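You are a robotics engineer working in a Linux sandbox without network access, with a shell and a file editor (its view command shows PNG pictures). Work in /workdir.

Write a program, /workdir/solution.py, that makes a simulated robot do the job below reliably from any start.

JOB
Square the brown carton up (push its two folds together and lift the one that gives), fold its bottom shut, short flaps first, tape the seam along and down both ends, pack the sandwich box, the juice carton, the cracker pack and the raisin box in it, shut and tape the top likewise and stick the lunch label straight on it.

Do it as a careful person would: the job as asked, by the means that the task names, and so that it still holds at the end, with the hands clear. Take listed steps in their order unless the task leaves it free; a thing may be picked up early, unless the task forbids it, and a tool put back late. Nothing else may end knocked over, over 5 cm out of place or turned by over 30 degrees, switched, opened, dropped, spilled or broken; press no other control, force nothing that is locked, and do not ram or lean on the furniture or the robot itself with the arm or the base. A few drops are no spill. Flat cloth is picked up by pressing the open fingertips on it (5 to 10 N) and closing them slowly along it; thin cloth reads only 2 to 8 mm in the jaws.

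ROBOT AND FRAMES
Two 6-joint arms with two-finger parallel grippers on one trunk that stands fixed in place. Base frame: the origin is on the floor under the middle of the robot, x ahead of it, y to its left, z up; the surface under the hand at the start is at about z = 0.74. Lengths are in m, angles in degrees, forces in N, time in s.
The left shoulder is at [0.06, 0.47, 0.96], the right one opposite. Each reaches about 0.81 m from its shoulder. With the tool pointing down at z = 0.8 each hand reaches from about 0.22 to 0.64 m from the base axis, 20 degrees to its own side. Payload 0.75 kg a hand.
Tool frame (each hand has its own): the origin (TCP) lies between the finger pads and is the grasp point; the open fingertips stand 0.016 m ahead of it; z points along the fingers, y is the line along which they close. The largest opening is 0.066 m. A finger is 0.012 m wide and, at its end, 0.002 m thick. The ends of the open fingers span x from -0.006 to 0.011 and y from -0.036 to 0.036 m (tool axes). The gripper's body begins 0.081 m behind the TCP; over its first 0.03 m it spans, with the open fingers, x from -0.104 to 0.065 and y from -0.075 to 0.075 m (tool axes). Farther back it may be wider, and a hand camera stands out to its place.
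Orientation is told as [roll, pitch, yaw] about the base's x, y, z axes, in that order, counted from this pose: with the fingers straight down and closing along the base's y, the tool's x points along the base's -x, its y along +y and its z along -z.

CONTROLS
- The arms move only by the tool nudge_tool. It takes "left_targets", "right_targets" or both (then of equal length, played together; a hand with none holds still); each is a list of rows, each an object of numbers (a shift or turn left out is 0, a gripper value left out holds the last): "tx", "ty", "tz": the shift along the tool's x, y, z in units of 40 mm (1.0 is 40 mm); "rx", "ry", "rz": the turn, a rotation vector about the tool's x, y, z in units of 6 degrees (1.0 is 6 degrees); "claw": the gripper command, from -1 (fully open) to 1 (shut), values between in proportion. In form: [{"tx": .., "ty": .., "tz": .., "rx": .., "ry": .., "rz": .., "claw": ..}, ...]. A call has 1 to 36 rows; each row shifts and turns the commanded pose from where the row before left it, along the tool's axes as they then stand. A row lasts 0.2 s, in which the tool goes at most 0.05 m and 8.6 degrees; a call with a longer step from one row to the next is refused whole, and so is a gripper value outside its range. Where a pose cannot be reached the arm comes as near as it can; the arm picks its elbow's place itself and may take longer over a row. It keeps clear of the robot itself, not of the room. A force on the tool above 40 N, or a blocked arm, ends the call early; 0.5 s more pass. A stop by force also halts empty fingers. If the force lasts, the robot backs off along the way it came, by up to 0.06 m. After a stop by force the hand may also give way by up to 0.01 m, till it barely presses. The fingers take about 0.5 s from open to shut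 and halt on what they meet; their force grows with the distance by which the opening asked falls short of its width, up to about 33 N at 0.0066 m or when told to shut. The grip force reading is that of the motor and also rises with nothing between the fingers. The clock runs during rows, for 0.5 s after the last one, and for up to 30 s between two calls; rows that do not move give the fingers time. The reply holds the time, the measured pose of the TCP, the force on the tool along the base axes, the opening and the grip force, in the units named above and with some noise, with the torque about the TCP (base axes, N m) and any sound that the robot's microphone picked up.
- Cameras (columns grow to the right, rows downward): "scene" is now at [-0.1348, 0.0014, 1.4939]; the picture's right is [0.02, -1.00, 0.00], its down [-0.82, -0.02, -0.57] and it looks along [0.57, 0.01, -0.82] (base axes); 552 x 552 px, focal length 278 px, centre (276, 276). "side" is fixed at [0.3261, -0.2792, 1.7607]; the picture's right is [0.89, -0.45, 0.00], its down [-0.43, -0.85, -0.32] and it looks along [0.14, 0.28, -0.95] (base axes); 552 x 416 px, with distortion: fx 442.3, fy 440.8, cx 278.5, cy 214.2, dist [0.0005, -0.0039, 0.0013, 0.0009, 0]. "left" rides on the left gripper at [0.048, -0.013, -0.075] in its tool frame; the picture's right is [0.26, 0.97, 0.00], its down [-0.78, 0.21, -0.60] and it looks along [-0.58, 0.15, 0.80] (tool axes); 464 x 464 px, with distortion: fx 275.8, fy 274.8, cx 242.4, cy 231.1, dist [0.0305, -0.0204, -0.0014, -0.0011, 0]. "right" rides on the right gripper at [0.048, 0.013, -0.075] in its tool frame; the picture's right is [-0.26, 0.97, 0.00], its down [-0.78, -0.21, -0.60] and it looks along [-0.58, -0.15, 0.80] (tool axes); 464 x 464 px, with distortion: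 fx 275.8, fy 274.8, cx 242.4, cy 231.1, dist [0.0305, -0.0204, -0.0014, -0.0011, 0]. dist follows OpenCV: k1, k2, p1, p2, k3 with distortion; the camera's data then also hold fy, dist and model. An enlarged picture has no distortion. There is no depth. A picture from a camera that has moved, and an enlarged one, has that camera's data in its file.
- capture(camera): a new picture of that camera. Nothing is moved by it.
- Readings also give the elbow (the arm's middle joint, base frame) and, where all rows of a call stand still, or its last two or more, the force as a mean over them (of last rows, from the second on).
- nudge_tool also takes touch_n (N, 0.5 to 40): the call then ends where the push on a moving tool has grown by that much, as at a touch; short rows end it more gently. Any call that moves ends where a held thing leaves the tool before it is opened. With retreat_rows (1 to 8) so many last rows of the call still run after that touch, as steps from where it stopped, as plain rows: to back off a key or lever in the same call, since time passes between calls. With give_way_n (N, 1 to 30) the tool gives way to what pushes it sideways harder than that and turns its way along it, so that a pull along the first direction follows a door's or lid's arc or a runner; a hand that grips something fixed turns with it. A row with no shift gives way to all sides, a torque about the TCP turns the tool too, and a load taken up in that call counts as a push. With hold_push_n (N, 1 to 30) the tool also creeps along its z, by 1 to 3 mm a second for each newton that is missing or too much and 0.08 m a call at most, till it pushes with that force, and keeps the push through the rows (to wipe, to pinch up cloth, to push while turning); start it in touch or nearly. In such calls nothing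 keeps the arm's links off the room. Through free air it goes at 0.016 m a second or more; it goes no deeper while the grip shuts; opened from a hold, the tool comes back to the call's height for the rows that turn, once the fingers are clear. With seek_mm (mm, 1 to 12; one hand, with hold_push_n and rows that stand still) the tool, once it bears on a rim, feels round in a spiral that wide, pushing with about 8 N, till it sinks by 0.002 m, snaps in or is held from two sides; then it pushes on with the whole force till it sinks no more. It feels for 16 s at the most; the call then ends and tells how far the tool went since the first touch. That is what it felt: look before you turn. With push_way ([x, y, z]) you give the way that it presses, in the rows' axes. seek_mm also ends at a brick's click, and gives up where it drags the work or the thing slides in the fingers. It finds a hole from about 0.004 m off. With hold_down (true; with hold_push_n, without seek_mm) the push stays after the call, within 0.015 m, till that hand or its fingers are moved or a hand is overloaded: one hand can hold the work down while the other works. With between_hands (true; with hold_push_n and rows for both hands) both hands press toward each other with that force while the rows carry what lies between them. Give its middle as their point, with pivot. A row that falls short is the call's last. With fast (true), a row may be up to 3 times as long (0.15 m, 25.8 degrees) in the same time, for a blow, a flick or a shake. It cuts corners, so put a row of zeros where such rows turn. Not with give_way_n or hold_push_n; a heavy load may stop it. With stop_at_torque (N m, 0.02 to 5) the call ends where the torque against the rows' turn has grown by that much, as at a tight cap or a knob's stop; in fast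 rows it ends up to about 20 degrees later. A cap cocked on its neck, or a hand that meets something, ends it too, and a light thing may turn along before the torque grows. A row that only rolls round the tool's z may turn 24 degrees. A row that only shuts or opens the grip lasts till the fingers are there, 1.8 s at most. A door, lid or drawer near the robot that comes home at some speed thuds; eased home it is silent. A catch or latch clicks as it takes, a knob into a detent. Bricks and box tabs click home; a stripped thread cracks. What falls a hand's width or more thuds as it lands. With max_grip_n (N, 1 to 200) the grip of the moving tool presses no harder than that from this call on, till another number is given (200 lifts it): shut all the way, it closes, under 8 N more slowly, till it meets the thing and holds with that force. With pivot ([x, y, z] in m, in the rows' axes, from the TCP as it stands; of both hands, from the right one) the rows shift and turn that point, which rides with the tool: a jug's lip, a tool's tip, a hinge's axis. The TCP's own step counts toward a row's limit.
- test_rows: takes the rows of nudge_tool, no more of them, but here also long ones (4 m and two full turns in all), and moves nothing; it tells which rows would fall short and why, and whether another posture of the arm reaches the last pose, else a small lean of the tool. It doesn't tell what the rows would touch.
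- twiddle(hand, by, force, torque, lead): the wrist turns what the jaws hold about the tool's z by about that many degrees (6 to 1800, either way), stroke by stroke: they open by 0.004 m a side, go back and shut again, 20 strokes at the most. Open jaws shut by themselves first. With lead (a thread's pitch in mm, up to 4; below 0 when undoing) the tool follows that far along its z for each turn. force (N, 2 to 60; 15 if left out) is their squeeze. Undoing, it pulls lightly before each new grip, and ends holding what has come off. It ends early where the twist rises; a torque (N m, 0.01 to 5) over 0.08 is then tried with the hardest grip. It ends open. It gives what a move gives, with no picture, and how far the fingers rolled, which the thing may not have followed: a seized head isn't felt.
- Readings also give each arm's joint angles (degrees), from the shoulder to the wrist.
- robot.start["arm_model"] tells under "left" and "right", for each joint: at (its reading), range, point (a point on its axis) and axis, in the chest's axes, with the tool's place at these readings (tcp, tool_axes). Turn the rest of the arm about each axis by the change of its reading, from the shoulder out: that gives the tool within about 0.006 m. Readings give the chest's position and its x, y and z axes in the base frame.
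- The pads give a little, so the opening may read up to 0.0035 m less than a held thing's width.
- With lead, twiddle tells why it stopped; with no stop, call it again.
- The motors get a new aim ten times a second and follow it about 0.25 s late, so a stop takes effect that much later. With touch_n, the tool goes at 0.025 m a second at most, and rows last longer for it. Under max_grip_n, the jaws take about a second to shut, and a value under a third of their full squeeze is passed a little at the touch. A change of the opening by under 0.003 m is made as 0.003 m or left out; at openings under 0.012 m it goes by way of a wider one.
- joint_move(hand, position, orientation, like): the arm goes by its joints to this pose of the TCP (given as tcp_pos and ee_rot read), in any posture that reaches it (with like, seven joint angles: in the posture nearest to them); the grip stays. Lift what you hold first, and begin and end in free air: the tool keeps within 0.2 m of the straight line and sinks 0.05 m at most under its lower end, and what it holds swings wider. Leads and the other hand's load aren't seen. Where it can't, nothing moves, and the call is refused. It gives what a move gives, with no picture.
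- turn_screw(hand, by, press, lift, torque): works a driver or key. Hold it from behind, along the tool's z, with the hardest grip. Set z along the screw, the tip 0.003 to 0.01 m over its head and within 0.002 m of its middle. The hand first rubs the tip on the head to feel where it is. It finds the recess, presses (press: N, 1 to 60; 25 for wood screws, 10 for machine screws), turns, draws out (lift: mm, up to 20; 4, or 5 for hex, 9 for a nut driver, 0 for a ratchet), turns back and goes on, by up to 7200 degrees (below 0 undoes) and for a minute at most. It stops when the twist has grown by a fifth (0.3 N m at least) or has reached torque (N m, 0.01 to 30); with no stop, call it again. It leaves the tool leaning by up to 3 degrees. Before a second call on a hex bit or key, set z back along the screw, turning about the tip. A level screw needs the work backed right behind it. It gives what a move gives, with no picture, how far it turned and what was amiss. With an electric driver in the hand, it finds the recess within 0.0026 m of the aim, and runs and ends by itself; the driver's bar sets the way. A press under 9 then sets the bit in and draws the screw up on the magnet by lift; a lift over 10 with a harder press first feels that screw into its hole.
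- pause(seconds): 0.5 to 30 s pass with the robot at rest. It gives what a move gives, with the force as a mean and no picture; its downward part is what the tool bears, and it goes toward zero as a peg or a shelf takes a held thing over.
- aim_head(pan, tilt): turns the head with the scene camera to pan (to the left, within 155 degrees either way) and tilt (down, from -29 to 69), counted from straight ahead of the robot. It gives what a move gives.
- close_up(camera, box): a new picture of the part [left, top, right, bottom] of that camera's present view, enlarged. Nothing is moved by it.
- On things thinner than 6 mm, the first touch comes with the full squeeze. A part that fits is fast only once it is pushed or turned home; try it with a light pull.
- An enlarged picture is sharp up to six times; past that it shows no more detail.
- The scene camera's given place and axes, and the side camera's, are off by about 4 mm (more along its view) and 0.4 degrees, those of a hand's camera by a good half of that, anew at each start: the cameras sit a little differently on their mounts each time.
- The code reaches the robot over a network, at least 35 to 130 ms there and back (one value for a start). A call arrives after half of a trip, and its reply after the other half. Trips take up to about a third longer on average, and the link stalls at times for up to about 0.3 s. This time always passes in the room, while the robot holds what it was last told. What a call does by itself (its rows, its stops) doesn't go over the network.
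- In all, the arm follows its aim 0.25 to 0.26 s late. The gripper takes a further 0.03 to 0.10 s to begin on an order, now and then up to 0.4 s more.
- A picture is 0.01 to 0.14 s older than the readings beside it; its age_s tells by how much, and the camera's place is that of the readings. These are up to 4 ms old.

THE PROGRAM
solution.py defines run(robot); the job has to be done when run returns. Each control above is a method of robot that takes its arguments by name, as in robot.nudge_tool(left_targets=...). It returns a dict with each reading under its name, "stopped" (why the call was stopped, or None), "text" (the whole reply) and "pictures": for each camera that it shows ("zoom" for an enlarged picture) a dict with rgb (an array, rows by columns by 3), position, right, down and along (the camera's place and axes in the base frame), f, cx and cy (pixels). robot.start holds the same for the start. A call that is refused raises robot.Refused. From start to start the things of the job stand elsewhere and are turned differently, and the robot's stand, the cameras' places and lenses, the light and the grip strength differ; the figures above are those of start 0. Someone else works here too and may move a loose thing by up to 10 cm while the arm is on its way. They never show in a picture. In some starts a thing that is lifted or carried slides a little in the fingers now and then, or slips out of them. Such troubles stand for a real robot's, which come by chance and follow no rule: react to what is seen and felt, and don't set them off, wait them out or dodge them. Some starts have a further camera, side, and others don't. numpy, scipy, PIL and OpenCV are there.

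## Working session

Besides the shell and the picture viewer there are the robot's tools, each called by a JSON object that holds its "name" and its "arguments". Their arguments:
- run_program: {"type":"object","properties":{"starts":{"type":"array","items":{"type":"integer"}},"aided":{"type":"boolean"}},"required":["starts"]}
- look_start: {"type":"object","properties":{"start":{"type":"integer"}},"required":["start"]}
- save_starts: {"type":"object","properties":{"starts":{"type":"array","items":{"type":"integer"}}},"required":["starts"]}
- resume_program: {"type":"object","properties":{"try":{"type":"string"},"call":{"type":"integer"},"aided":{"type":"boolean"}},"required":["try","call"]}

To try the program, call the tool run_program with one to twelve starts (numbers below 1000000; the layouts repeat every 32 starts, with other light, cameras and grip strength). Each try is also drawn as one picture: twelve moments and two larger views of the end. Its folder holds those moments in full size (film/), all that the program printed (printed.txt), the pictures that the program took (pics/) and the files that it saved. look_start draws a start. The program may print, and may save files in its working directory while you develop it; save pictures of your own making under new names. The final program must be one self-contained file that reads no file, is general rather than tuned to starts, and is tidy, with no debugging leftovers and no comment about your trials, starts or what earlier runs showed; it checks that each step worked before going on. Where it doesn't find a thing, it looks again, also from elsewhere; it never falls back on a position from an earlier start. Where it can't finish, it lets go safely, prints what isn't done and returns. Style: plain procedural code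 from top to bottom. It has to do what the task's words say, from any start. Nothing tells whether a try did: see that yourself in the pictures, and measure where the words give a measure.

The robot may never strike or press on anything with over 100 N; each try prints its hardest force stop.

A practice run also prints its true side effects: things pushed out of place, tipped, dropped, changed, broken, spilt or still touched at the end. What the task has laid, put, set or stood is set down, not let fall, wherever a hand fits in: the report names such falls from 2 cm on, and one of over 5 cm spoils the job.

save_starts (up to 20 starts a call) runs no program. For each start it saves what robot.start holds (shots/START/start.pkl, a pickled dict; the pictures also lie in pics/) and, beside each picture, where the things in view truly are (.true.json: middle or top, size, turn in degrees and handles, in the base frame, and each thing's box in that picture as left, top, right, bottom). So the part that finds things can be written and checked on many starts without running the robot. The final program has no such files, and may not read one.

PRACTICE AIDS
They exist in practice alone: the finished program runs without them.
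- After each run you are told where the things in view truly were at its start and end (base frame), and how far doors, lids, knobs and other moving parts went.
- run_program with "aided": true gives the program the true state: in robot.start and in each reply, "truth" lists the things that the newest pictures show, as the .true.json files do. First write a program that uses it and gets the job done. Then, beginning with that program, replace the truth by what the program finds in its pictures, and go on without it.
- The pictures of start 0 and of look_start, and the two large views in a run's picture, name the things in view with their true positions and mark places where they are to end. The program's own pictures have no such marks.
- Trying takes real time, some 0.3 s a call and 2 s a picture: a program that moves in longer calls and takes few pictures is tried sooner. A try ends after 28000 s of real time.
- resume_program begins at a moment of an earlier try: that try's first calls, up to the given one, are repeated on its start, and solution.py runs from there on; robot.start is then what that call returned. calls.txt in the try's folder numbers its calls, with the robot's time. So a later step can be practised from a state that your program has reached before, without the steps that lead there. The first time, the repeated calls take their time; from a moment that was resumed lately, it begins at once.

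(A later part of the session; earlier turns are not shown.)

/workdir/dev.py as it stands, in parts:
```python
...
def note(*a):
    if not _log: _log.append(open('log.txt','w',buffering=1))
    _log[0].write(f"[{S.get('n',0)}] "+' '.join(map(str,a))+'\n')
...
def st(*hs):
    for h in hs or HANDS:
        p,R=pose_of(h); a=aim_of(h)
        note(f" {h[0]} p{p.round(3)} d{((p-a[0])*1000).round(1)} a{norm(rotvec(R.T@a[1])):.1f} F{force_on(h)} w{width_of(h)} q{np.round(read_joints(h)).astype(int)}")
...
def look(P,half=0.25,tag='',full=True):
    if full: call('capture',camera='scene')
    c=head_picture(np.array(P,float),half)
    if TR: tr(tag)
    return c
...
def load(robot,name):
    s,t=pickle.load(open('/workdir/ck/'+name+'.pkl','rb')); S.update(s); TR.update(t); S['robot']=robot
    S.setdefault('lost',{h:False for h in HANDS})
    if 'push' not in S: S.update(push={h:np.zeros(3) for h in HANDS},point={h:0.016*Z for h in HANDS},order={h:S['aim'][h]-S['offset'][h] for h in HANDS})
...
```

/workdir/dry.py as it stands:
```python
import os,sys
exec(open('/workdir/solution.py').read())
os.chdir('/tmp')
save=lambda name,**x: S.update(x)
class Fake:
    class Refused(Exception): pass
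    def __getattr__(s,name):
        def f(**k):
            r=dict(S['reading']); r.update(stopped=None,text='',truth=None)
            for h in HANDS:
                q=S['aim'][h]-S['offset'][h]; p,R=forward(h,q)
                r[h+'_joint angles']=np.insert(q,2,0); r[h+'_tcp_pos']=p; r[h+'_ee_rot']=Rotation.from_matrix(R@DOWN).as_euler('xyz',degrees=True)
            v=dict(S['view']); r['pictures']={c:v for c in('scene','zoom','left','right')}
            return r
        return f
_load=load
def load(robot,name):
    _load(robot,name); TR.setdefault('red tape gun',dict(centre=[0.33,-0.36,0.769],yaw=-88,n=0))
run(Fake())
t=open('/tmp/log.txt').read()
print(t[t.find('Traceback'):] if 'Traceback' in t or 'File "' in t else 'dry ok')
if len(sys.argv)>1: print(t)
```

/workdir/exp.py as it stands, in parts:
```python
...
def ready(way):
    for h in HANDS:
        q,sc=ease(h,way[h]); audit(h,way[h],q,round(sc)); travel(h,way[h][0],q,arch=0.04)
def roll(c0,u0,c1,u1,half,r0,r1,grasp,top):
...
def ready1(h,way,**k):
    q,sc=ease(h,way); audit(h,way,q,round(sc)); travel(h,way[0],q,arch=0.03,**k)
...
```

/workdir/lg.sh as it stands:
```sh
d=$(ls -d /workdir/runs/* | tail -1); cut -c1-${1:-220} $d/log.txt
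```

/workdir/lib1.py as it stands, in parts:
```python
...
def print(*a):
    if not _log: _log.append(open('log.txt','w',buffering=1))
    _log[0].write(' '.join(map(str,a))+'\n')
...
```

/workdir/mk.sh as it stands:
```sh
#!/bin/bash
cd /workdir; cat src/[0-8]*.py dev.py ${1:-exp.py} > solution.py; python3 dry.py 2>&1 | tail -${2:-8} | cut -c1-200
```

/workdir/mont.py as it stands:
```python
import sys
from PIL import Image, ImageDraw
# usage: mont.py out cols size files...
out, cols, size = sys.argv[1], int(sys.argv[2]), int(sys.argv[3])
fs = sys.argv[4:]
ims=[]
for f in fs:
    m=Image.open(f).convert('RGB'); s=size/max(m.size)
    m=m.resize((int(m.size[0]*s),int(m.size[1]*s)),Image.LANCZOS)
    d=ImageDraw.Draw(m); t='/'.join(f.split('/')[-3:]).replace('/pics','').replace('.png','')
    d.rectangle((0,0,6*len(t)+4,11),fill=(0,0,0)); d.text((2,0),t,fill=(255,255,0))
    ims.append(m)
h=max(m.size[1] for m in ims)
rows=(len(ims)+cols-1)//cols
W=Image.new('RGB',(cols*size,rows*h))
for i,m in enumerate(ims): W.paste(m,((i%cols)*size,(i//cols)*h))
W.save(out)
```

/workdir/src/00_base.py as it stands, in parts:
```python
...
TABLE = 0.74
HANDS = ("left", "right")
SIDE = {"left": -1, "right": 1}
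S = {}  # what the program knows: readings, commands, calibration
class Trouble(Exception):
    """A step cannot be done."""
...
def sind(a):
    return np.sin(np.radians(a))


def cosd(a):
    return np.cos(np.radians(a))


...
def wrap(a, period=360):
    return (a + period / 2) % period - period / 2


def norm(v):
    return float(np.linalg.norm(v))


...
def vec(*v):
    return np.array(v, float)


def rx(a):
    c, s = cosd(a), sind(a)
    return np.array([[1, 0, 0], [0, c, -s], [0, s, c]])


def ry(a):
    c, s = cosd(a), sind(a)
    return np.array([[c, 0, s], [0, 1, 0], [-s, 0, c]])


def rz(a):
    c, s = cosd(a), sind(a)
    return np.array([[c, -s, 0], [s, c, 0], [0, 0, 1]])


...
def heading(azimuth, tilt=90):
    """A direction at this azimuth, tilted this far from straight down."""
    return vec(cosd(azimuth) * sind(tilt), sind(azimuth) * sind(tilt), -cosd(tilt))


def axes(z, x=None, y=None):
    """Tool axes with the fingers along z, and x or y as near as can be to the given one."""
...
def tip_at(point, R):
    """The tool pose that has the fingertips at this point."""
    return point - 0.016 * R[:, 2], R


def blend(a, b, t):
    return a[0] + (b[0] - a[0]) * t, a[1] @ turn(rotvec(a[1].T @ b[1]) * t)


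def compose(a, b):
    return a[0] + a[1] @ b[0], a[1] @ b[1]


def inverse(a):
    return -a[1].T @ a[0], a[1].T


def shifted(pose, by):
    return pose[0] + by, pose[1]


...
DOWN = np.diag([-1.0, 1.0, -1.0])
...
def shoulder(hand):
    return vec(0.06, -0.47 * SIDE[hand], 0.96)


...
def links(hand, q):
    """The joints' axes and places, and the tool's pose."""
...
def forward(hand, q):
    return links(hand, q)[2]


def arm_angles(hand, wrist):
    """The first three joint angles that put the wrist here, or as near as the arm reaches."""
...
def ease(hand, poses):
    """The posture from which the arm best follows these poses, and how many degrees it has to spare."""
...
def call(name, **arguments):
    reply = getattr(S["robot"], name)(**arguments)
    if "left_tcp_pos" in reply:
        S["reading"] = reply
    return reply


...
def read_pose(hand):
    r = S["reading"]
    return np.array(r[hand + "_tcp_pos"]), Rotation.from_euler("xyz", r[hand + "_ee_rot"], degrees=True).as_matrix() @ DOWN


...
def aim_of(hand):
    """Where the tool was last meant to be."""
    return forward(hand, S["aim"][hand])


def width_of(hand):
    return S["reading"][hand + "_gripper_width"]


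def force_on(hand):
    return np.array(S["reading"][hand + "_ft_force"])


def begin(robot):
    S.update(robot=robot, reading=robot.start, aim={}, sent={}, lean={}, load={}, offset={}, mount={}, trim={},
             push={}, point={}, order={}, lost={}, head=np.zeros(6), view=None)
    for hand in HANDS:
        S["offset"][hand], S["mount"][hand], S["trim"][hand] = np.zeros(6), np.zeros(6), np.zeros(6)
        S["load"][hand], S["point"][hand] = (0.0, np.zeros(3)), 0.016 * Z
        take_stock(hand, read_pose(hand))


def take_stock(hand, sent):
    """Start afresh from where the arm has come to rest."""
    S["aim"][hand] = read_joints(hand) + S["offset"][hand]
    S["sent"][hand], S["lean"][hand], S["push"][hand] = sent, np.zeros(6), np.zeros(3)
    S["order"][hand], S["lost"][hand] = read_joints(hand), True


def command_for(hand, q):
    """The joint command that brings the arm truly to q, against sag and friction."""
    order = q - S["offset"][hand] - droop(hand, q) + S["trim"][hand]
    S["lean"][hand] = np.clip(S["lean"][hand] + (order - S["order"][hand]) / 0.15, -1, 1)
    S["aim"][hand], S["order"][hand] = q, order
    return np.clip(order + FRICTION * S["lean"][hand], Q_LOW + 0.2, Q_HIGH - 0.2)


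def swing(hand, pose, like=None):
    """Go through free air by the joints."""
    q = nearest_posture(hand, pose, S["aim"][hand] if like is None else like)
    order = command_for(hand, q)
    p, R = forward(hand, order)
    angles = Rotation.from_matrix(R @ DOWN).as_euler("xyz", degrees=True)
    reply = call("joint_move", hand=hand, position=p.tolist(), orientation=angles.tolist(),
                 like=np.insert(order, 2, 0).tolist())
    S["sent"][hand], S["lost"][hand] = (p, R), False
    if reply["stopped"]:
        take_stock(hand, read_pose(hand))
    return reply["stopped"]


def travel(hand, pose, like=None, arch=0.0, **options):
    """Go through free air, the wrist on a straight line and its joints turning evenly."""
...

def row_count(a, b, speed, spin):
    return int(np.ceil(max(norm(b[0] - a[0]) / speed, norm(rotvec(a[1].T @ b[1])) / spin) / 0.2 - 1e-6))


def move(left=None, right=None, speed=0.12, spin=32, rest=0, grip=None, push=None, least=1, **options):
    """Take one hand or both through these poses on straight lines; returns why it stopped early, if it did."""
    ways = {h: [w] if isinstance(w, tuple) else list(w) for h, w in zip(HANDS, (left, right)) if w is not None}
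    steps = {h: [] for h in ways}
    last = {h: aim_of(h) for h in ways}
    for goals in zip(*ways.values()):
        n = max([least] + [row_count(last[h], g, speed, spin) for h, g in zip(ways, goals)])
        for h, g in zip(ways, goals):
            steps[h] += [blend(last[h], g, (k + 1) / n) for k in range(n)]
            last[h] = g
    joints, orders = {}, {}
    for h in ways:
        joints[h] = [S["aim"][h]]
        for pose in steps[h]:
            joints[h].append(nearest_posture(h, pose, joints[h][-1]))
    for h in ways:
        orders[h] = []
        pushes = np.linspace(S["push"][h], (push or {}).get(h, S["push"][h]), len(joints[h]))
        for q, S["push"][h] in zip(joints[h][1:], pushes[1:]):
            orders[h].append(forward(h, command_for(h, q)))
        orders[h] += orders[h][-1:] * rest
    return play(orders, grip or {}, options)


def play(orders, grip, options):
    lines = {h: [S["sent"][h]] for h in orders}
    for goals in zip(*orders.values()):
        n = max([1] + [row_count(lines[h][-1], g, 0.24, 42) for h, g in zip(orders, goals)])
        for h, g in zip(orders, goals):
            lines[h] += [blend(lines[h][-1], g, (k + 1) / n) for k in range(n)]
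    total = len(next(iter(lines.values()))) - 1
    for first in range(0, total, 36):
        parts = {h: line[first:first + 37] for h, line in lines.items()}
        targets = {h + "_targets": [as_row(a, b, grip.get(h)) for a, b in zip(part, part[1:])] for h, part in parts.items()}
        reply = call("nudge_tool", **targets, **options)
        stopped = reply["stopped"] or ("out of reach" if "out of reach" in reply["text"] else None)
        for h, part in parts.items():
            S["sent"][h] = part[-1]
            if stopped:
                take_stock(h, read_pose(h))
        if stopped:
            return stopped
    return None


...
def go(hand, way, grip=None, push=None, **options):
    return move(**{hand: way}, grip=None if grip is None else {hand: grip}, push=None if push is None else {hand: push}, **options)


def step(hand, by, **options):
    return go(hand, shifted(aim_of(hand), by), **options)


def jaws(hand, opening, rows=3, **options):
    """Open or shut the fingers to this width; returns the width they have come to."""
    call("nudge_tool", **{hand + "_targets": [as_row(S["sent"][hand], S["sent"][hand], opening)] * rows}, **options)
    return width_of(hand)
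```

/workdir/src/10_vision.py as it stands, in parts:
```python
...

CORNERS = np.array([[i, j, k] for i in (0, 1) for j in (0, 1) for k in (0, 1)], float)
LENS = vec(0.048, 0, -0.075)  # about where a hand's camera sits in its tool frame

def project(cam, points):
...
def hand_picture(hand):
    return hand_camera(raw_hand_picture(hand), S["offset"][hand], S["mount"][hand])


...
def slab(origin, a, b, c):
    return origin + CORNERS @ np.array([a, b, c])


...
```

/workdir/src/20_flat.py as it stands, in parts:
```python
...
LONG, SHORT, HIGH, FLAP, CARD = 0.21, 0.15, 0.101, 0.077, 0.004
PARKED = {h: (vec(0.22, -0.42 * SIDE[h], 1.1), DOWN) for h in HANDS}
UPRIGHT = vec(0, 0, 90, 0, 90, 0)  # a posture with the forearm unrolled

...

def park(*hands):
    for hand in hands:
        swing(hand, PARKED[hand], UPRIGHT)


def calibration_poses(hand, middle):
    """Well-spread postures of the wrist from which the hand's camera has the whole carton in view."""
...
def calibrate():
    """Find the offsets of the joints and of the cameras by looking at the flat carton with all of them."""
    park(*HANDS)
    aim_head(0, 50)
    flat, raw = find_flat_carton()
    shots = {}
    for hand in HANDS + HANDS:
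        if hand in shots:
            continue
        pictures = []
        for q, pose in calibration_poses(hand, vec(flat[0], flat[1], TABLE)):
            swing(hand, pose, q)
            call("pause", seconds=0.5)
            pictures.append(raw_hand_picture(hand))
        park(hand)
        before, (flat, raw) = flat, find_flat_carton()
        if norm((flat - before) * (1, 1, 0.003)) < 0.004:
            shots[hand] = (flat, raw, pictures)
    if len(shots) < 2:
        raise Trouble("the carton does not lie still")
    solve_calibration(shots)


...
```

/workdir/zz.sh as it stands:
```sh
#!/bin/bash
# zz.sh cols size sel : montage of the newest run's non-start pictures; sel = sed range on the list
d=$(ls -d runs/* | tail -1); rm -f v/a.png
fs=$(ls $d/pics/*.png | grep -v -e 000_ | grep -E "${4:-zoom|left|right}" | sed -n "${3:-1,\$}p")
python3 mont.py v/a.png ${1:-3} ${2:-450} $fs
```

```bash
cd /workdir && cat >> exp_head.py <<'E'
def fr(p,u,n): return (np.array(p,float),np.column_stack([u,np.cross(n,u),n]))
def carton_way(a,b,lift,reach=(-0.0545,0.1275),count=9):
    corners=slab(vec(-0.109,-0.079,reach[0]),0.218*X,0.158*Y,(reach[1]-reach[0])*Z); out=[]
    for t in np.linspace(0,1,count):
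        p,R=blend(a,b,t); out.append((vec(p[0],p[1],TABLE-(corners@R[2]).min()+lift*sind(180*t)**0.5 if 0<t<1 else TABLE-(corners@R[2]).min()),R))
    return out
def upright():
    a,b=TR['brown carton'],TR['back wall']; u=heading(wrap(a['yaw']+28,180)-28); c=(vec(*a['centre'])+b['centre'])/2; c[2]=TABLE; return fr(c,u,Z)
PACKS={'sandwich box':(0.05,0,20,8,17,0.02,0.008),'juice carton':(-0.05,0,22,8,17,0.018,0.008),'cracker pack':(0,-0.009,13,15,0,0.016,0.008),'raisin box':(0,-0.018,5,12,0,0.015,0.036)}
def pack(name,C):
    u0,w0,lp,tilt,sg,end,base=PACKS[name]; t=TR[name]; l,b,h=t['size']
    grasp=tip_at(vec(0,end-l/2,h/2-0.014),axes(-Z*cosd(lp)-Y*sind(lp),x=Y))
    opts=[]
    for k in (90,-90):
        g=compose((vec(*t['centre']),rz(t['yaw']+k)),grasp); q,sc=ease('left',[shifted(g,0.06*Z),g]); opts.append((sc+(min(q[2],70) if q is not None else 0),k,g))
    sc,k,g=max(opts,key=lambda o:o[0])
    ready1('left',[shifted(g,0.06*Z),g],grip=min(b+0.02,0.066)); go('left',g,speed=0.07); wd=jaws('left',0,4); step('left',0.03*Z,speed=0.05); step('left',0.2*Z); look(g[0]+0.1*Z,0.2,name,False); t=TR[name]; note(wd,width_of('left'),t['centre'],t['tilt'],force_on('left'))
    def held(u,s,z,ti=tilt):
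        Rp=ry(-np.sign(u0)*s)@rx(-ti); low=((CORNERS-0.5)*(b,l,h)@Rp[2]).min()
        return compose(C,compose((vec(u,w0,base-low+z),Rp),grasp))
    way=[held(u0/2,sg/2,0.19),held(u0/2,sg/2,0.1),held(u0*0.9,sg,0.04),held(u0,sg,0.012),held(u0,sg,0.0)]
    ready1('left',way); go('left',way[1:3],speed=0.08); look(C[0]+0.1*Z,0.2,'in',False); go('left',way[3:],speed=0.04); st('left'); look(C[0]+0.1*Z,0.2,'down',False); t=TR[name]; note(compose(inverse(C),(vec(*t['centre']),DOWN))[0],t['tilt'])
    jaws('left',b+0.008,3); go('left',[shifted(way[3],0.01*Z),way[2],way[1],shifted(way[1],0.06*Z)],speed=0.08)
    travel('left',(vec(0.3,0.3,1.0),DOWN),UPRIGHT); look(C[0]+0.1*Z,0.2,'out'); t=TR[name]; note(compose(inverse(C),(vec(*t['centre']),DOWN))[0],t['tilt'],t['yaw'])
E
cat exp_head.py - > exp.py <<'E'
def main(robot):
    load(robot,'p')
    travel('left',(vec(0.3,0.3,1.05),DOWN),UPRIGHT)
    A=fr((0.4345,-0.003,0.849),Z,heading(172)); B=fr((0.355,-0.05,0.7945),heading(-28),Z)
    ga=30; grasp=tip_at(vec(0,-0.077,0.1275-0.035),axes(-Z*cosd(ga)-X*sind(ga),x=-X))
    way=[compose(f,grasp) for f in carton_way(A,B,0.012)]
    ready1('right',[compose(way[0],(-0.06*Z,np.eye(3)))]+way,grip=0.05); go('right',way[0],speed=0.07); jaws('right',0,4); look(A[0],0.25,'pinch',False)
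    go('right',way[1:5],speed=0.08,spin=25); look(A[0],0.25,'half',False); go('right',way[5:],speed=0.08,spin=25); st('right'); look(A[0],0.25,'down',False); jaws('right',0.03); step('right',0.07*Z)
    travel('right',(vec(0.25,-0.4,1.05),DOWN),UPRIGHT); look(B[0],0.25,'upright'); save('q')
    if type(robot).__name__=='Fake': TR['brown carton'].update(yaw=-28,centre=vec(0.355,-0.05,0.8)); TR['back wall'].update(centre=vec(0.355,-0.05,0.8))
    for name in PACKS: pack(name,upright())
    save('r')
E
./mk.sh; python3 dry.py v | grep q0
```

```text
  File "<string>", line 833, in main
  File "<string>", line 820, in pack
  File "<string>", line 786, in ready1
  File "<string>", line 758, in audit
  File "<string>", line 170, in nearest_posture
Trouble: the left hand cannot reach [ 0.341 -0.076  0.999]


[258] 22 right q0 [ 85.  32.  98. -64.  73. 128.] q1 [40. 28. 87. 28. 79. 60.] minq5 64 minq3 87 jump 14
[272] 16 left q0 [-4. 26. 99.  1. 35. -1.] q1 [ -4.  33. 101.   1.  26.  -2.] minq5 26 minq3 99 jump 9
[278] 3 left q0 [ 56.  51.  25.  21.  83. -63.] q1 [ 56.  55.  56.  25.  44. -81.] minq5 44 minq3 25 jump 22
[288] 13 left q0 [  7.  26. 100.  -7.  33.  15.] q1 [  7.  33. 102.  -9.  24.  17.] minq5 24 minq3 100 jump 9
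[294] -1 left q0 [ 54.  54.  21.  31.  96. -56.] q1 [ 54.  59.  50.  35.  75. -70.] minq5 75 minq3 21 jump 24
[304] 24 left q0 [15. 32. 88. -5. 47. 21.] q1 [15. 39. 90. -6. 39. 22.] minq5 39 minq3 88 jump 8
[310] -1 left q0 [ 55.  54.  21.  25.  91. -59.] q1 [ 55.  57.  52.  29.  60. -75.] minq5 60 minq3 21 jump 24
[320] 24 left q0 [22. 39. 77. -2. 60. 26.] q1 [22. 45. 78. -3. 52. 27.] minq5 52 minq3 77 jump 8
```

```bash
cd /workdir && sed -i "s/wrap(a\['yaw'\]+28,180)-28/wrap(a['yaw']-80,180)+80/" exp_head.py && cat exp_head.py - > exp.py <<'E'
def main(robot):
    load(robot,'p')
    travel('right',(vec(0.25,-0.4,1.05),DOWN),UPRIGHT)
    A=fr((0.4345,-0.003,0.849),Z,heading(172)); B=fr((0.36,0.0,0.7945),heading(75),Z)
    ga=30; grasp=tip_at(vec(0,0.077,0.1275-0.035),axes(-Z*cosd(ga)-X*sind(ga),x=-X))
    way=[compose(f,grasp) for f in carton_way(A,B,0.012)]
    ready1('left',[compose(way[0],(-0.06*Z,np.eye(3)))]+way,grip=0.05); go('left',way[0],speed=0.07); jaws('left',0,4); look(A[0],0.25,'pinch',False)
    go('left',way[1:5],speed=0.08,spin=25); look(A[0],0.25,'half',False); go('left',way[5:],speed=0.08,spin=25); st('left'); look(A[0],0.25,'down',False); jaws('left',0.03); step('left',0.07*Z)
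    travel('left',(vec(0.3,0.3,1.0),DOWN),UPRIGHT); look(B[0],0.25,'upright'); save('q')
    if type(robot).__name__=='Fake': TR['brown carton'].update(yaw=75,centre=vec(0.36,0,0.8)); TR['back wall'].update(centre=vec(0.36,0,0.8))
    for name in PACKS: pack(name,upright())
    save('r')
E
./mk.sh; python3 dry.py v | grep q0
```

```text
dry ok
[258] 21 left q0 [ 81.  21. 119. -82.  57. 133.] q1 [ 54.  22.  97.  33.  46. 109.] minq5 46 minq3 89 jump 21
[272] 16 left q0 [-4. 26. 99.  1. 35. -1.] q1 [ -4.  33. 101.   1.  26.  -2.] minq5 26 minq3 99 jump 9
[278] 21 left q0 [ 62.  34.  56. -26.  76.  49.] q1 [ 63.  47.  72. -38.  59.  63.] minq5 59 minq3 56 jump 13
[288] 13 left q0 [  7.  26. 100.  -7.  33.  15.] q1 [  7.  33. 102.  -9.  24.  17.] minq5 24 minq3 100 jump 9
[294] 15 left q0 [ 62.  31.  63. -19.  60.  55.] q1 [ 62.  44.  79. -25.  27.  71.] minq5 27 minq3 63 jump 16
[304] 24 left q0 [15. 32. 88. -5. 47. 21.] q1 [15. 39. 90. -6. 39. 22.] minq5 39 minq3 88 jump 8
[310] 22 left q0 [ 62.  34.  59. -22.  69.  51.] q1 [ 62.  46.  75. -30.  44.  66.] minq5 44 minq3 59 jump 14
[320] 24 left q0 [22. 39. 77. -2. 60. 26.] q1 [22. 45. 78. -3. 52. 27.] minq5 52 minq3 77 jump 8
[326] 21 left q0 [ 60.  40.  42. -12.  85.  44.] q1 [ 60.  47.  66. -14.  55.  52.] minq5 55 minq3 42 jump 17
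```

```bash
cd /workdir && sed -i 's/way=\[held(u0\/2,sg\/2,0.19)/way=[held(u0\/2,sg\/2,0.198-base)/' exp.py exp_head.py && ./mk.sh
```

```text
dry ok
```

{"name": "resume_program", "arguments": {"try": "045_start13", "call": 257, "aided": true}}

```text
start 13: the program ran to its end; ended at 525 s after 20 calls; force stops 2, the hardest at 47 N; side effects: none; picture: runs/046_start13/film.png
truly, at the start (base frame, m): brown carton middle [0.434, 0.088, 0.742], turned -79.0 degrees; sandwich box middle [0.519, 0.501, 0.764], turned 3.0 degrees; brown carton inside top [0.391, 0.079, 0.818], turned -79.0 degrees; juice carton middle [0.524, 0.423, 0.763], turned 3.0 degrees; cracker pack middle [0.527, 0.35, 0.758], turned 3.0 degrees; raisin box middle [0.531, 0.28, 0.755], turned 3.0 degrees; lunch label middle [0.506, -0.289, 0.815], turned -84.0 degrees; brown carton back bottom flap middle [0.375, -0.076, 0.751], turned to 0.0 degrees (shut 90.0, open 0.0); brown carton back wall middle [0.462, -0.06, 0.751], turned to 178.0 degrees (shut 90.0, open 0.0); brown carton front bottom flap middle [0.347, 0.071, 0.742], turned to 0.0 degrees (shut 90.0, open 0.0); brown carton left bottom flap middle [0.345, 0.102, 0.748], turned to 0.0 degrees (shut 90.0, open 0.0); brown carton left wall middle [0.429, 0.117, 0.748], turned to 2.0 degrees (shut 90.0, open 0.0); brown carton back top flap middle [0.549, -0.043, 0.751], turned to 0.0 degrees (shut 90.0, open 0.0); brown carton front top flap middle [0.522, 0.104, 0.742], turned to 0.0 degrees (shut 90.0, open 0.0); brown carton left top flap middle [0.512, 0.133, 0.748], turned to 0.0 degrees (shut 90.0, open 0.0); lunch tray middle [0.525, 0.393, 0.745], turned 3.0 degrees
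truly, at the end (base frame, m): brown carton middle [0.408, -0.161, 0.848], turned 76.0 degrees; sandwich box middle [0.521, 0.496, 0.764], turned 0.0 degrees; juice carton middle [0.524, 0.423, 0.763], turned 3.0 degrees; cracker pack middle [0.527, 0.35, 0.758], turned 3.0 degrees; raisin box middle [0.531, 0.28, 0.755], turned 3.0 degrees; lunch label middle [0.506, -0.289, 0.815], turned -84.0 degrees; lunch tray middle [0.525, 0.393, 0.745], turned 3.0 degrees; red tape gun middle [0.363, -0.369, 0.769], turned -87.0 degrees; teal t-shirt middle [0.758, 0.459, 0.788], its own corners (two of the hem, then the upper outer ends) [[0.766, 0.365, 0.748], [0.739, 0.469, 0.746], [0.887, 0.378, 0.756], [0.698, 0.39, 0.745]], the middle of its top edge [0.79, 0.569, 0.749], 12% lying open; brown carton front top flap middle [0.322, -0.139, 0.848], turned to 1.2 degrees (shut 90.0, open 0.0); laundry basket middle [0.78, 0.467, 0.782], turned -90.0 degrees; brown carton left top flap middle [0.344, -0.068, 0.955], turned to 0.1 degrees (shut 90.0, open 0.0); brown carton left wall middle [0.426, -0.088, 0.955], turned to 89.0 degrees (shut 90.0, open 0.0); brown carton left bottom flap middle [0.472, -0.1, 0.917], turned to 89.8 degrees (shut 90.0, open 0.0); brown carton front bottom flap middle [0.467, -0.137, 0.849], turned to 90.1 degrees (shut 90.0, open 0.0); label feeder middle [0.532, -0.287, 0.777], turned -84.0 degrees
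truly, parts that move: brown carton back bottom flap turns from 90 (shut) to 0 (open) degrees: 0 at the start, 0 to 90.2 on the way, 90 at the end; brown carton back wall turns from 90 (shut) to 0 (open) degrees: 178 at the start, 90.4 to 178 on the way, 91 at the end; brown carton front bottom flap turns from 90 (shut) to 0 (open) degrees: 0 at the start, 0 to 90.2 on the way, 90.1 at the end; brown carton left bottom flap turns from 90 (shut) to 0 (open) degrees: 0 at the start, 0 to 89.9 on the way, 89.8 at the end; brown carton left wall turns from 90 (shut) to 0 (open) degrees: 2 at the start, 2 to 89.6 on the way, 89 at the end; brown carton back top flap turns from 90 (shut) to 0 (open) degrees: 0 at the start, -0.1 to 0.8 on the way, 0.8 at the end; brown carton front top flap turns from 90 (shut) to 0 (open) degrees: 0 at the start, 0 to 1.5 on the way, 1.2 at the end; brown carton left top flap turns from 90 (shut) to 0 (open) degrees: 0 at the start, 0 to 0.1 on the way, 0.1 at the end
```

```bash
cd /workdir && ./lg.sh 200 | grep -v q0; ./zz.sh 5 320 '2,$' 'zoom'
```

```text
[259] STOP stopped (left hand): the force on the tool passed its limit at 47 N (the readings are from after the stop); the commanded pose is 
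[260] STOP stopped in row 9 (left hand): the force on the tool passed its limit at 40 N (the readings are from after the stop); the commanded
[262] pinch c[0.404, -0.158, 0.848] y78.0 t89 bbf=90 fbf=90 ftf=1 lbf=90 lw=89 rbf=90
[264] half c[0.404, -0.158, 0.848] y78.0 t89 bbf=90 fbf=90 ftf=1 lbf=90 lw=89 rw=89
[265]  l p[0.29  0.024 0.913] d[ 2.7 -3.6 12.3] a1.3 F[ 1.2 -2.1  3.1] w0.0 q[ 54  21  96  28  48 110]
[266] down c[0.404, -0.158, 0.848] y78.0 t89 bbf=90 fbf=90 ftf=1 lbf=90 lw=89 rw=89
[271] upright c[0.408, -0.161, 0.848] y76.0 t89 fbf=90 ftf=1 lbf=90 lw=89
[271] CK q
[277] sandwich box c[0.408, -0.161, 0.848] y76.0 t89 fbf=90 ftf=1 lbf=90 lw=89
[277] 0.0 0.0 [0.521, 0.496, 0.764] 0 [ 0.8 -0.3 -5.7]
[277] ^^^^
  File "solution.py", line 833, in main
    for name in PACKS: pack(name,upright())
                       ~~~~^^^^^^^^^^^^^^^^
  File "solution.py", line 820, in pack
    ready1('left',way); go('left',way[1:3],speed=0.08); look(C[0]+0.1*Z,0.2,'in',False); go('left',way[3:],speed=0.04); st('left'); look(C[0]+0.1*Z,0.2,'down',False); t=TR[name]; note(compose(inverse(
    ~~~~~~^^^^^^^^^^^^
  File "solution.py", line 786, in ready1
    q,sc=ease(h,way); audit(h,way,q,round(sc)); travel(h,way[0],q,arch=0.03,**k)
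                      ~~~~~^^^^^^^^^^^^^^^^^^^
  File "solution.py", line 758, in audit
    like=nearest_posture(hand,p,like); qs.append(like)
  File "solution.py", line 170, in nearest_posture
    raise Trouble(f"the {hand} hand cannot reach {np.round(pose[0], 3)}")
<run_path>.Trouble: the left hand cannot reach [ 0.464 -0.074  0.996]
```

View /workdir/v/a.png

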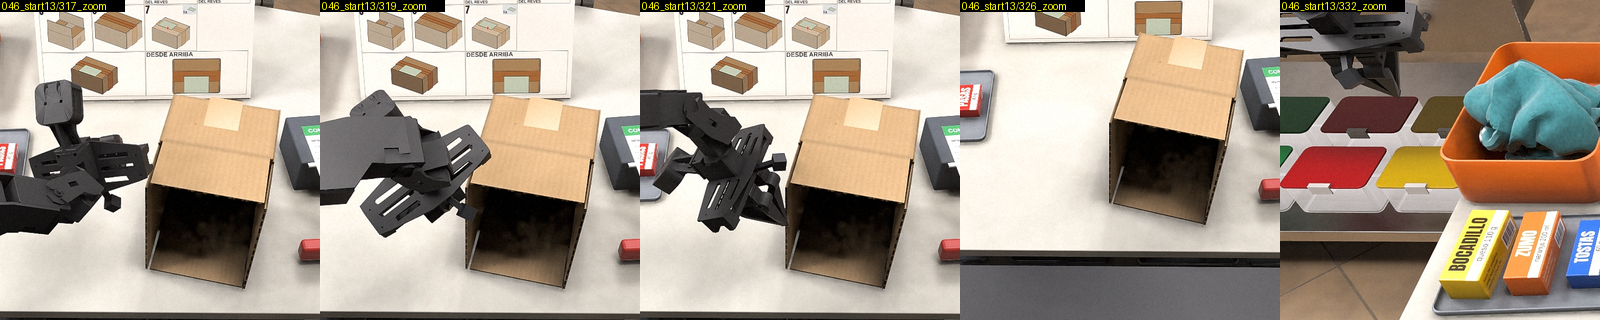

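```bash
cd /workdir && cat > rec.py <<'E'
import sys,glob,pickle
exec(open('/workdir/src/00_base.py').read()); np.set_printoptions(precision=3,suppress=True,linewidth=200)
d=sorted(glob.glob('/workdir/runs/*'))[-1] if len(sys.argv)<5 else sys.argv[4]
h=sys.argv[1]
for n,sent,r in pickle.load(open(d+'/rec.pkl','rb')):
    if int(sys.argv[2])<=n<=int(sys.argv[3]): print(n,r['clock'],r[h+'_tcp_pos'],r[h+'_ft_force'],r[h+'_gripper_width'],r[h+'_gripper_force'],np.round(r[h+'_joint angles']).astype(int),(r['stopped'] or '')[:60])
E
python3 rec.py left 258 277; tail -22 runs/046_start13/calls.txt | cut -c1-150; ls runs/046_start13/film
```

```text
258 496.6 [0.4491, 0.123, 0.9849] [1.0, -0.7, -5.0] 0.066 0.3 [ 20  35   0  85 -98 -84 107] 
259 499.4 [0.4003, 0.0116, 0.9573] [-4.4, 7.8, 1.4] 0.066 0.0 [ 60  19   0 103 -89  18 133] stopped (left hand): the force on the tool passed its limit 
260 501.6 [0.3776, 0.0434, 0.9644] [-1.2, 2.4, -1.8] 0.066 0.1 [ 68  19   0 110 -99  43 143] stopped in row 9 (left hand): the force on the tool passed i
261 503.4 [0.3775, 0.0431, 0.9641] [-0.7, 1.7, -0.7] 0.0 25.1 [ 68  19   0 110 -98  43 143] 
263 507.3 [0.2913, 0.0415, 0.9504] [0.2, -0.1, -5.8] 0.0 24.6 [ 70  18   0  91 -26  59 116] 
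265 510.3 [0.2873, 0.0304, 0.9045] [1.2, -2.1, 3.1] 0.0 25.0 [ 54  21   0  96  28  48 110] 
267 511.7 [0.287, 0.0301, 0.9034] [1.1, -1.1, 3.2] 0.03 0.0 [ 54  21   0  96  29  48 110] 
268 512.9 [0.287, 0.0314, 0.9712] [-0.5, 0.0, -5.6] 0.03 0.1 [ 54  16   0  90  25  57 117] 
269 514.7 [0.3036, 0.3088, 0.9992] [6.4, -5.2, 0.9] 0.03 0.1 [ 36 -11   0 114  -4  78  37] 
272 517.9 [0.5499, 0.5047, 0.8421] [-9.3, -0.4, 1.6] 0.066 0.1 [ -3  26   0 100  -3  36   0] 
273 519.5 [0.5578, 0.5027, 0.8004] [-9.1, -0.5, 25.8] 0.066 0.1 [ -3  31   0 101  -4  27   0] 
274 521.2 [0.5613, 0.4978, 0.8006] [-5.9, -1.0, 22.4] 0.0 24.7 [ -3  31   0 101  -3  27   0] 
275 522.4 [0.5522, 0.5021, 0.8101] [1.4, 0.0, -5.4] 0.0 25.3 [ -3  29   0 101  -4  31   0] 
276 524.8 [0.5529, 0.5089, 1.0111] [0.8, -0.3, -5.7] 0.0 25.3 [-3 14  0 83 -4 64  0] 
256 492.7 s capture
257 492.8 s close_up
258 496.6 s joint_move
259 499.4 s joint_move
260 501.6 s nudge_tool
261 503.4 s nudge_tool
262 503.4 s close_up
263 507.3 s nudge_tool
264 507.3 s close_up
265 510.3 s nudge_tool
266 510.4 s close_up
267 511.7 s nudge_tool
268 512.9 s nudge_tool
269 514.7 s joint_move
270 514.7 s capture
271 514.8 s close_up
272 517.9 s nudge_tool
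273 519.5 s nudge_tool
274 521.2 s nudge_tool
275 522.4 s nudge_tool
276 524.8 s nudge_tool
277 524.8 s close_up
00_447s.png
01_447s.png
02_470s.png
03_470s.png
04_470s.png
05_497s.png
06_497s.png
07_515s.png
08_515s.png
09_515s.png
10_525s.png
11_525s.png
```

```bash
cd /workdir && python3 - <<'E'
s=open('src/00_base.py').read()
a=s.index('def swing(hand'); b=s.index('def row_count')
new='''def swing(hand, q):
    """Go by the joints; this also tells the arm its command anew after a stop."""
    order = command_for(hand, q)
    p, R = forward(hand, order)
    angles = Rotation.from_matrix(R @ DOWN).as_euler("xyz", degrees=True)
    reply = call("joint_move", hand=hand, position=p.tolist(), orientation=angles.tolist(),
                 like=np.insert(order, 2, 0).tolist())
    S["sent"][hand], S["lost"][hand] = (p, R), False
    if reply["stopped"]:
        raise stop(reply["stopped"])


def stop(why):
    for hand in HANDS:
        take_stock(hand)
    return Trouble("a hand was stopped: " + why[:90])


def wake(hand):
    if S["lost"][hand]:
        swing(hand, S["aim"][hand])


'''
s=s[:a]+new+s[b:]
s=s.replace('''        take_stock(hand, read_pose(hand))


def take_stock(hand, sent):''','''        take_stock(hand)


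def take_stock(hand):''').replace('''S["sent"][hand], S["lean"][hand], S["push"][hand] = sent, np''','''S["sent"][hand], S["lean"][hand], S["push"][hand] = read_pose(hand), np''')
s=s.replace('''"""Take one hand or both through these poses on straight lines; returns why it stopped early, if it did."""
    ways = {h: [w] if isinstance(w, tuple) else list(w) for h, w in zip(HANDS, (left, right)) if w is not None}
''','''"""Take one hand or both through these poses on straight lines, pushing with the given forces."""
    ways = {h: [w] if isinstance(w, tuple) else list(w) for h, w in zip(HANDS, (left, right)) if w is not None}
    for h in ways:
        wake(h)
''')
s=s.replace('''    return play(orders, grip or {}, options)''','''    play(orders, grip or {}, options)''')
s=s.replace('''        stopped = reply["stopped"] or ("out of reach" if "out of reach" in reply["text"] else None)
        for h, part in parts.items():
            S["sent"][h] = part[-1]
            if stopped:
                take_stock(h, read_pose(h))
        if stopped:
            return stopped
    return None
''','''        if reply["stopped"] or "out of reach" in reply["text"]:
            raise stop(reply["stopped"] or "out of reach")
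        for h, part in parts.items():
            S["sent"][h] = part[-1]
''')
s=s.replace("    return move(**{hand: way}","    move(**{hand: way}").replace("    return go(hand, shifted(aim_of(hand), by)","    go(hand, shifted(aim_of(hand), by)")
s=s.replace('''push={}, point={}, order={}, lost={}, head''','''push={}, point={}, order={}, lost={}, things={}, held={}, head''')
s+='''


# ------------------------------------------------------ ways through free air

CORNERS = np.array([[i, j, k] for i in (0, 1) for j in (0, 1) for k in (0, 1)], float)
GRIPPER = np.array([(x, s * y, z) for s in (-1, 1) for x, y, z in (
    (0, 0, 16), (0, 36, 16), (20, 50, -35), (-20, 50, -35), (20, 76, -74), (-20, 76, -74), (20, 76, -98), (-20, 76, -98),
    (20, 38, -80), (65, 24, -70), (65, 24, -90), (-60, 22, -110), (-104, 22, -96), (-113, 22, -120), (35, 35, -150),
    (-35, 35, -150), (35, 35, -205), (-35, 35, -205))]) / 1000
FURNITURE = [((vec(0, 0, TABLE - 1), np.eye(3)), vec(2, 2, 1)), ((vec(-0.795, 0, -0.18), np.eye(3)), vec(1, 2, 1))]
HOME = {h: vec(0.22, -0.42 * SIDE[h], 1.24) for h in HANDS}  # a place for the wrist that is clear of everything


def placed(pose, points):
    return pose[0] + points @ pose[1].T


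def gap_to(points, boxes):
    """The least distance of the points from these boxes, each given by its pose and half sides."""
    least = 1.0
    for (p, R), half in boxes:
        out = np.abs((points - p) @ R) - half
        least = min(least, (np.linalg.norm(np.maximum(out, 0), axis=1) + np.minimum(out.max(1), 0)).min())
    return least


def clearance(hand, q):
    _, at, pose = links(hand, q)
    forearm = np.linspace(at[2], at[3], 5) - 0.035 * Z
    points = np.vstack([placed(pose, GRIPPER), placed(pose, S["held"].get(hand, GRIPPER[:1])), forearm])
    return gap_to(points, FURNITURE + list(S["things"].values()))


def wrist_of(hand, q):
    return links(hand, q)[1][3]


def leg(hand, a, b):
    """Postures on the way from a to b, the wrist on a straight line and its joints turning evenly."""
    first, last = wrist_of(hand, a), wrist_of(hand, b)
    count = int(max(np.abs(b - a).max() / 7, norm(last - first) / 0.035)) + 1
    return [np.r_[arm_angles(hand, first + (last - first) * t), (a + (b - a) * t)[3:]] for t in np.arange(1, count + 1) / count]


def route(hand, start, end):
    """The shortest chain of legs that keeps clear of the things, by way of raised postures where needed."""
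    stops = [start, end]
    for q in (start, end):
        out = [wrist_of(hand, q) - shoulder(hand) + up * Z for up in (0.06, 0.12, 0.2)]
        wrists = [shoulder(hand) + d * min(1, 0.53 / norm(d)) for d in out] + [HOME[hand]]
        stops += [np.r_[arm_angles(hand, w), q[3:]] for w in wrists]
    gaps = [clearance(hand, q) for q in stops]
    queue, done = [(0, 0, [])], set()
    while True:
        queue.sort(key=lambda entry: entry[0])
        cost, at, legs = queue.pop(0)
        if at == 1:
            return legs
        if at in done:
            continue
        done.add(at)
        for to in set(range(len(stops))) - done:
            way = leg(hand, stops[at], stops[to])
            need = min(0.03, gaps[at] - 0.003 if at == 0 else 1, gaps[to] - 0.003 if to == 1 else 1)
            lack = max(0, need - min(clearance(hand, q) for q in way))
            queue.append((cost + len(way) + 2 + 10000 * lack, to, legs + way))


def travel(hand, end, grip=None):
    """Go through free air to this posture; the wrist is flipped only at home."""
    wake(hand)
    start = S["aim"][hand]
    S["push"][hand] = np.zeros(3)
    if start[4] * end[4] < 0:
        home = arm_angles(hand, HOME[hand])
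        travel(hand, np.r_[home, start[3:]], grip)
        start = np.r_[home, end[3:]]
        swing(hand, start)
    play({hand: [forward(hand, command_for(hand, q)) for q in route(hand, start, end)]}, {hand: grip}, {})


def approach(hand, poses, grip=None):
    """Travel to the first of these poses, in the posture from which the arm best follows the rest."""
    q, spare = ease(hand, poses)
    if q is None:
        raise Trouble(f"the {hand} hand cannot reach {np.round(poses[-1][0], 3)}")
    travel(hand, q, grip)


def park(*hands, grip=None):
    for hand in hands:
        travel(hand, np.r_[arm_angles(hand, HOME[hand]), 0, 100, 0], grip)
'''
open('src/00_base.py','w').write(s)
s=open('src/10_vision.py').read()
s=s.replace("CORNERS = np.array([[i, j, k] for i in (0, 1) for j in (0, 1) for k in (0, 1)], float)\n","")
open('src/10_vision.py','w').write(s)
s=open('src/20_flat.py').read()
s=s.replace('''def park(*hands):
    for hand in hands:
        swing(hand, PARKED[hand], UPRIGHT)


''','').replace("PARKED = {h: (vec(0.22, -0.42 * SIDE[h], 1.1), DOWN) for h in HANDS}\n","").replace("swing(hand, pose, q)","swing(hand, q)")
open('src/20_flat.py','w').write(s)
s=open('dev.py').read()
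s=s.replace("    S.setdefault('lost',","    S.setdefault('things',{}); S.setdefault('held',{}); S.setdefault('lost',")
open('dev.py','w').write(s)
s=open('exp_head.py').read()
s=s.replace("travel(h,way[h][0],q,arch=0.04)","travel(h,q)").replace("travel(h,way[0],q,arch=0.03,**k)","travel(h,q,**k)").replace("travel('left',(vec(0.3,0.3,1.0),DOWN),UPRIGHT)","park('left')")
s=s.replace("go('left',g,speed=0.07); wd","st('left'); overlay('left',t); go('left',g,speed=0.07); st('left'); wd")
s+='''def put(F,reach=(-0.0545,0.1275)): S['things']['carton']=(compose(F,(sum(reach)/2*Z,np.eye(3))),vec(0.109,0.079,(reach[1]-reach[0])/2))
def overlay(hand,t):
    c=hand_picture(hand); im=c['rgb'].copy()
    for p in project(c,placed((vec(*t['centre']),rz(t['yaw'])),(CORNERS-0.5)*t['size'])): cv2.circle(im,tuple(int(v) for v in p),2,(0,255,0),-1)
    cv2.imwrite('ov_%03d.png'%S['n'],im[...,::-1])
'''
open('exp_head.py','w').write(s)
E
cat exp_head.py - > exp.py <<'E'
def main(robot):
    load(robot,'p')
    A=fr((0.4345,-0.003,0.849),Z,heading(172)); B=fr((0.36,0.0,0.7945),heading(75),Z); put(A)
    park('right')
    ga=30; grasp=tip_at(vec(0,0.077,0.1275-0.035),axes(-Z*cosd(ga)-X*sind(ga),x=-X))
    way=[compose(f,grasp) for f in carton_way(A,B,0.012)]
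    ready1('left',[compose(way[0],(-0.06*Z,np.eye(3)))]+way,grip=0.05); go('left',way[0],speed=0.07); jaws('left',0,4); look(A[0],0.25,'pinch',False)
    go('left',way[1:5],speed=0.08,spin=25); look(A[0],0.25,'half',False); go('left',way[5:],speed=0.08,spin=25); st('left'); look(A[0],0.25,'down',False); jaws('left',0.03); step('left',0.07*Z); put(B)
    park('left'); look(B[0],0.25,'upright'); save('q')
    if type(robot).__name__=='Fake': TR['brown carton'].update(yaw=75,centre=vec(0.36,0,0.8)); TR['back wall'].update(centre=vec(0.36,0,0.8))
    for name in PACKS: pack(name,upright())
    save('r')
E
time ./mk.sh; python3 dry.py v | grep q0 | head -3
```

```text
dry ok
[260] 21 left q0 [ 81.  21. 119. -82.  57. 133.] q1 [ 54.  22.  97.  33.  46. 109.] minq5 46 minq3 89 jump 21
[275] 16 left q0 [-4. 26. 99.  1. 35. -1.] q1 [ -4.  33. 101.   1.  26.  -2.] minq5 26 minq3 99 jump 9
[282] 21 left q0 [ 62.  34.  56. -26.  76.  49.] q1 [ 63.  47.  72. -38.  59.  63.] minq5 59 minq3 56 jump 13
real	0m1.970s
user	0m1.724s
sys	0m0.131s
```

{"name": "resume_program", "arguments": {"try": "045_start13", "call": 257, "aided": true}}

```text
start 13: the program ran to its end; ended at 628 s after 86 calls; force stops 0; side effects: raisin box was let fall 3 cm into its place; picture: runs/047_start13/film.png
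truly, at the start (base frame, m): brown carton middle [0.434, 0.088, 0.742], turned -79.0 degrees; sandwich box middle [0.519, 0.501, 0.764], turned 3.0 degrees; brown carton inside top [0.391, 0.079, 0.818], turned -79.0 degrees; juice carton middle [0.524, 0.423, 0.763], turned 3.0 degrees; cracker pack middle [0.527, 0.35, 0.758], turned 3.0 degrees; raisin box middle [0.531, 0.28, 0.755], turned 3.0 degrees; lunch label middle [0.506, -0.289, 0.815], turned -84.0 degrees; brown carton back bottom flap middle [0.375, -0.076, 0.751], turned to 0.0 degrees (shut 90.0, open 0.0); brown carton back wall middle [0.462, -0.06, 0.751], turned to 178.0 degrees (shut 90.0, open 0.0); brown carton front bottom flap middle [0.347, 0.071, 0.742], turned to 0.0 degrees (shut 90.0, open 0.0); brown carton left bottom flap middle [0.345, 0.102, 0.748], turned to 0.0 degrees (shut 90.0, open 0.0); brown carton left wall middle [0.429, 0.117, 0.748], turned to 2.0 degrees (shut 90.0, open 0.0); brown carton back top flap middle [0.549, -0.043, 0.751], turned to 0.0 degrees (shut 90.0, open 0.0); brown carton front top flap middle [0.522, 0.104, 0.742], turned to 0.0 degrees (shut 90.0, open 0.0); brown carton left top flap middle [0.512, 0.133, 0.748], turned to 0.0 degrees (shut 90.0, open 0.0); lunch tray middle [0.525, 0.393, 0.745], turned 3.0 degrees
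truly, at the end (base frame, m): brown carton middle [0.436, -0.012, 0.792], turned -105.0 degrees; sandwich box middle [0.382, 0.067, 0.767], turned -14.0 degrees; juice carton middle [0.352, -0.042, 0.766], turned -12.0 degrees; cracker pack middle [0.553, 0.435, 0.758], turned 3.0 degrees; raisin box middle [0.382, 0.008, 0.755], turned -13.0 degrees; lunch label middle [0.506, -0.289, 0.815], turned -84.0 degrees; red tape gun middle [0.363, -0.369, 0.769], turned -87.0 degrees; brown carton right top flap middle [0.334, -0.096, 0.877], turned to 0.0 degrees (shut 90.0, open 0.0); brown carton left top flap middle [0.389, 0.111, 0.877], turned to 0.0 degrees (shut 90.0, open 0.0); brown carton right wall middle [0.334, -0.096, 0.792], turned to 89.6 degrees (shut 90.0, open 0.0); brown carton back top flap middle [0.287, 0.027, 0.881], turned to -0.2 degrees (shut 90.0, open 0.0)
truly, parts that move: brown carton back bottom flap turns from 90 (shut) to 0 (open) degrees: 0 at the start, 0 to 90.1 on the way, 90 at the end; brown carton back wall turns from 90 (shut) to 0 (open) degrees: 178 at the start, 90.4 to 178 on the way, 90.4 at the end; brown carton front bottom flap turns from 90 (shut) to 0 (open) degrees: 0 at the start, 0 to 90.1 on the way, 90.1 at the end; brown carton left bottom flap turns from 90 (shut) to 0 (open) degrees: 0 at the start, 0 to 89.8 on the way, 89.8 at the end; brown carton left wall turns from 90 (shut) to 0 (open) degrees: 2 at the start, 2 to 89.6 on the way, 89.6 at the end; brown carton back top flap turns from 90 (shut) to 0 (open) degrees: 0 at the start, -1.3 to 0.3 on the way, -0.2 at the end; brown carton front top flap turns from 90 (shut) to 0 (open) degrees: 0 at the start, 0 to 1 on the way, 1 at the end; brown carton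 left top flap turns from 90 (shut) to 0 (open) degrees: 0 at the start, 0 to 0 on the way, 0 at the end
```

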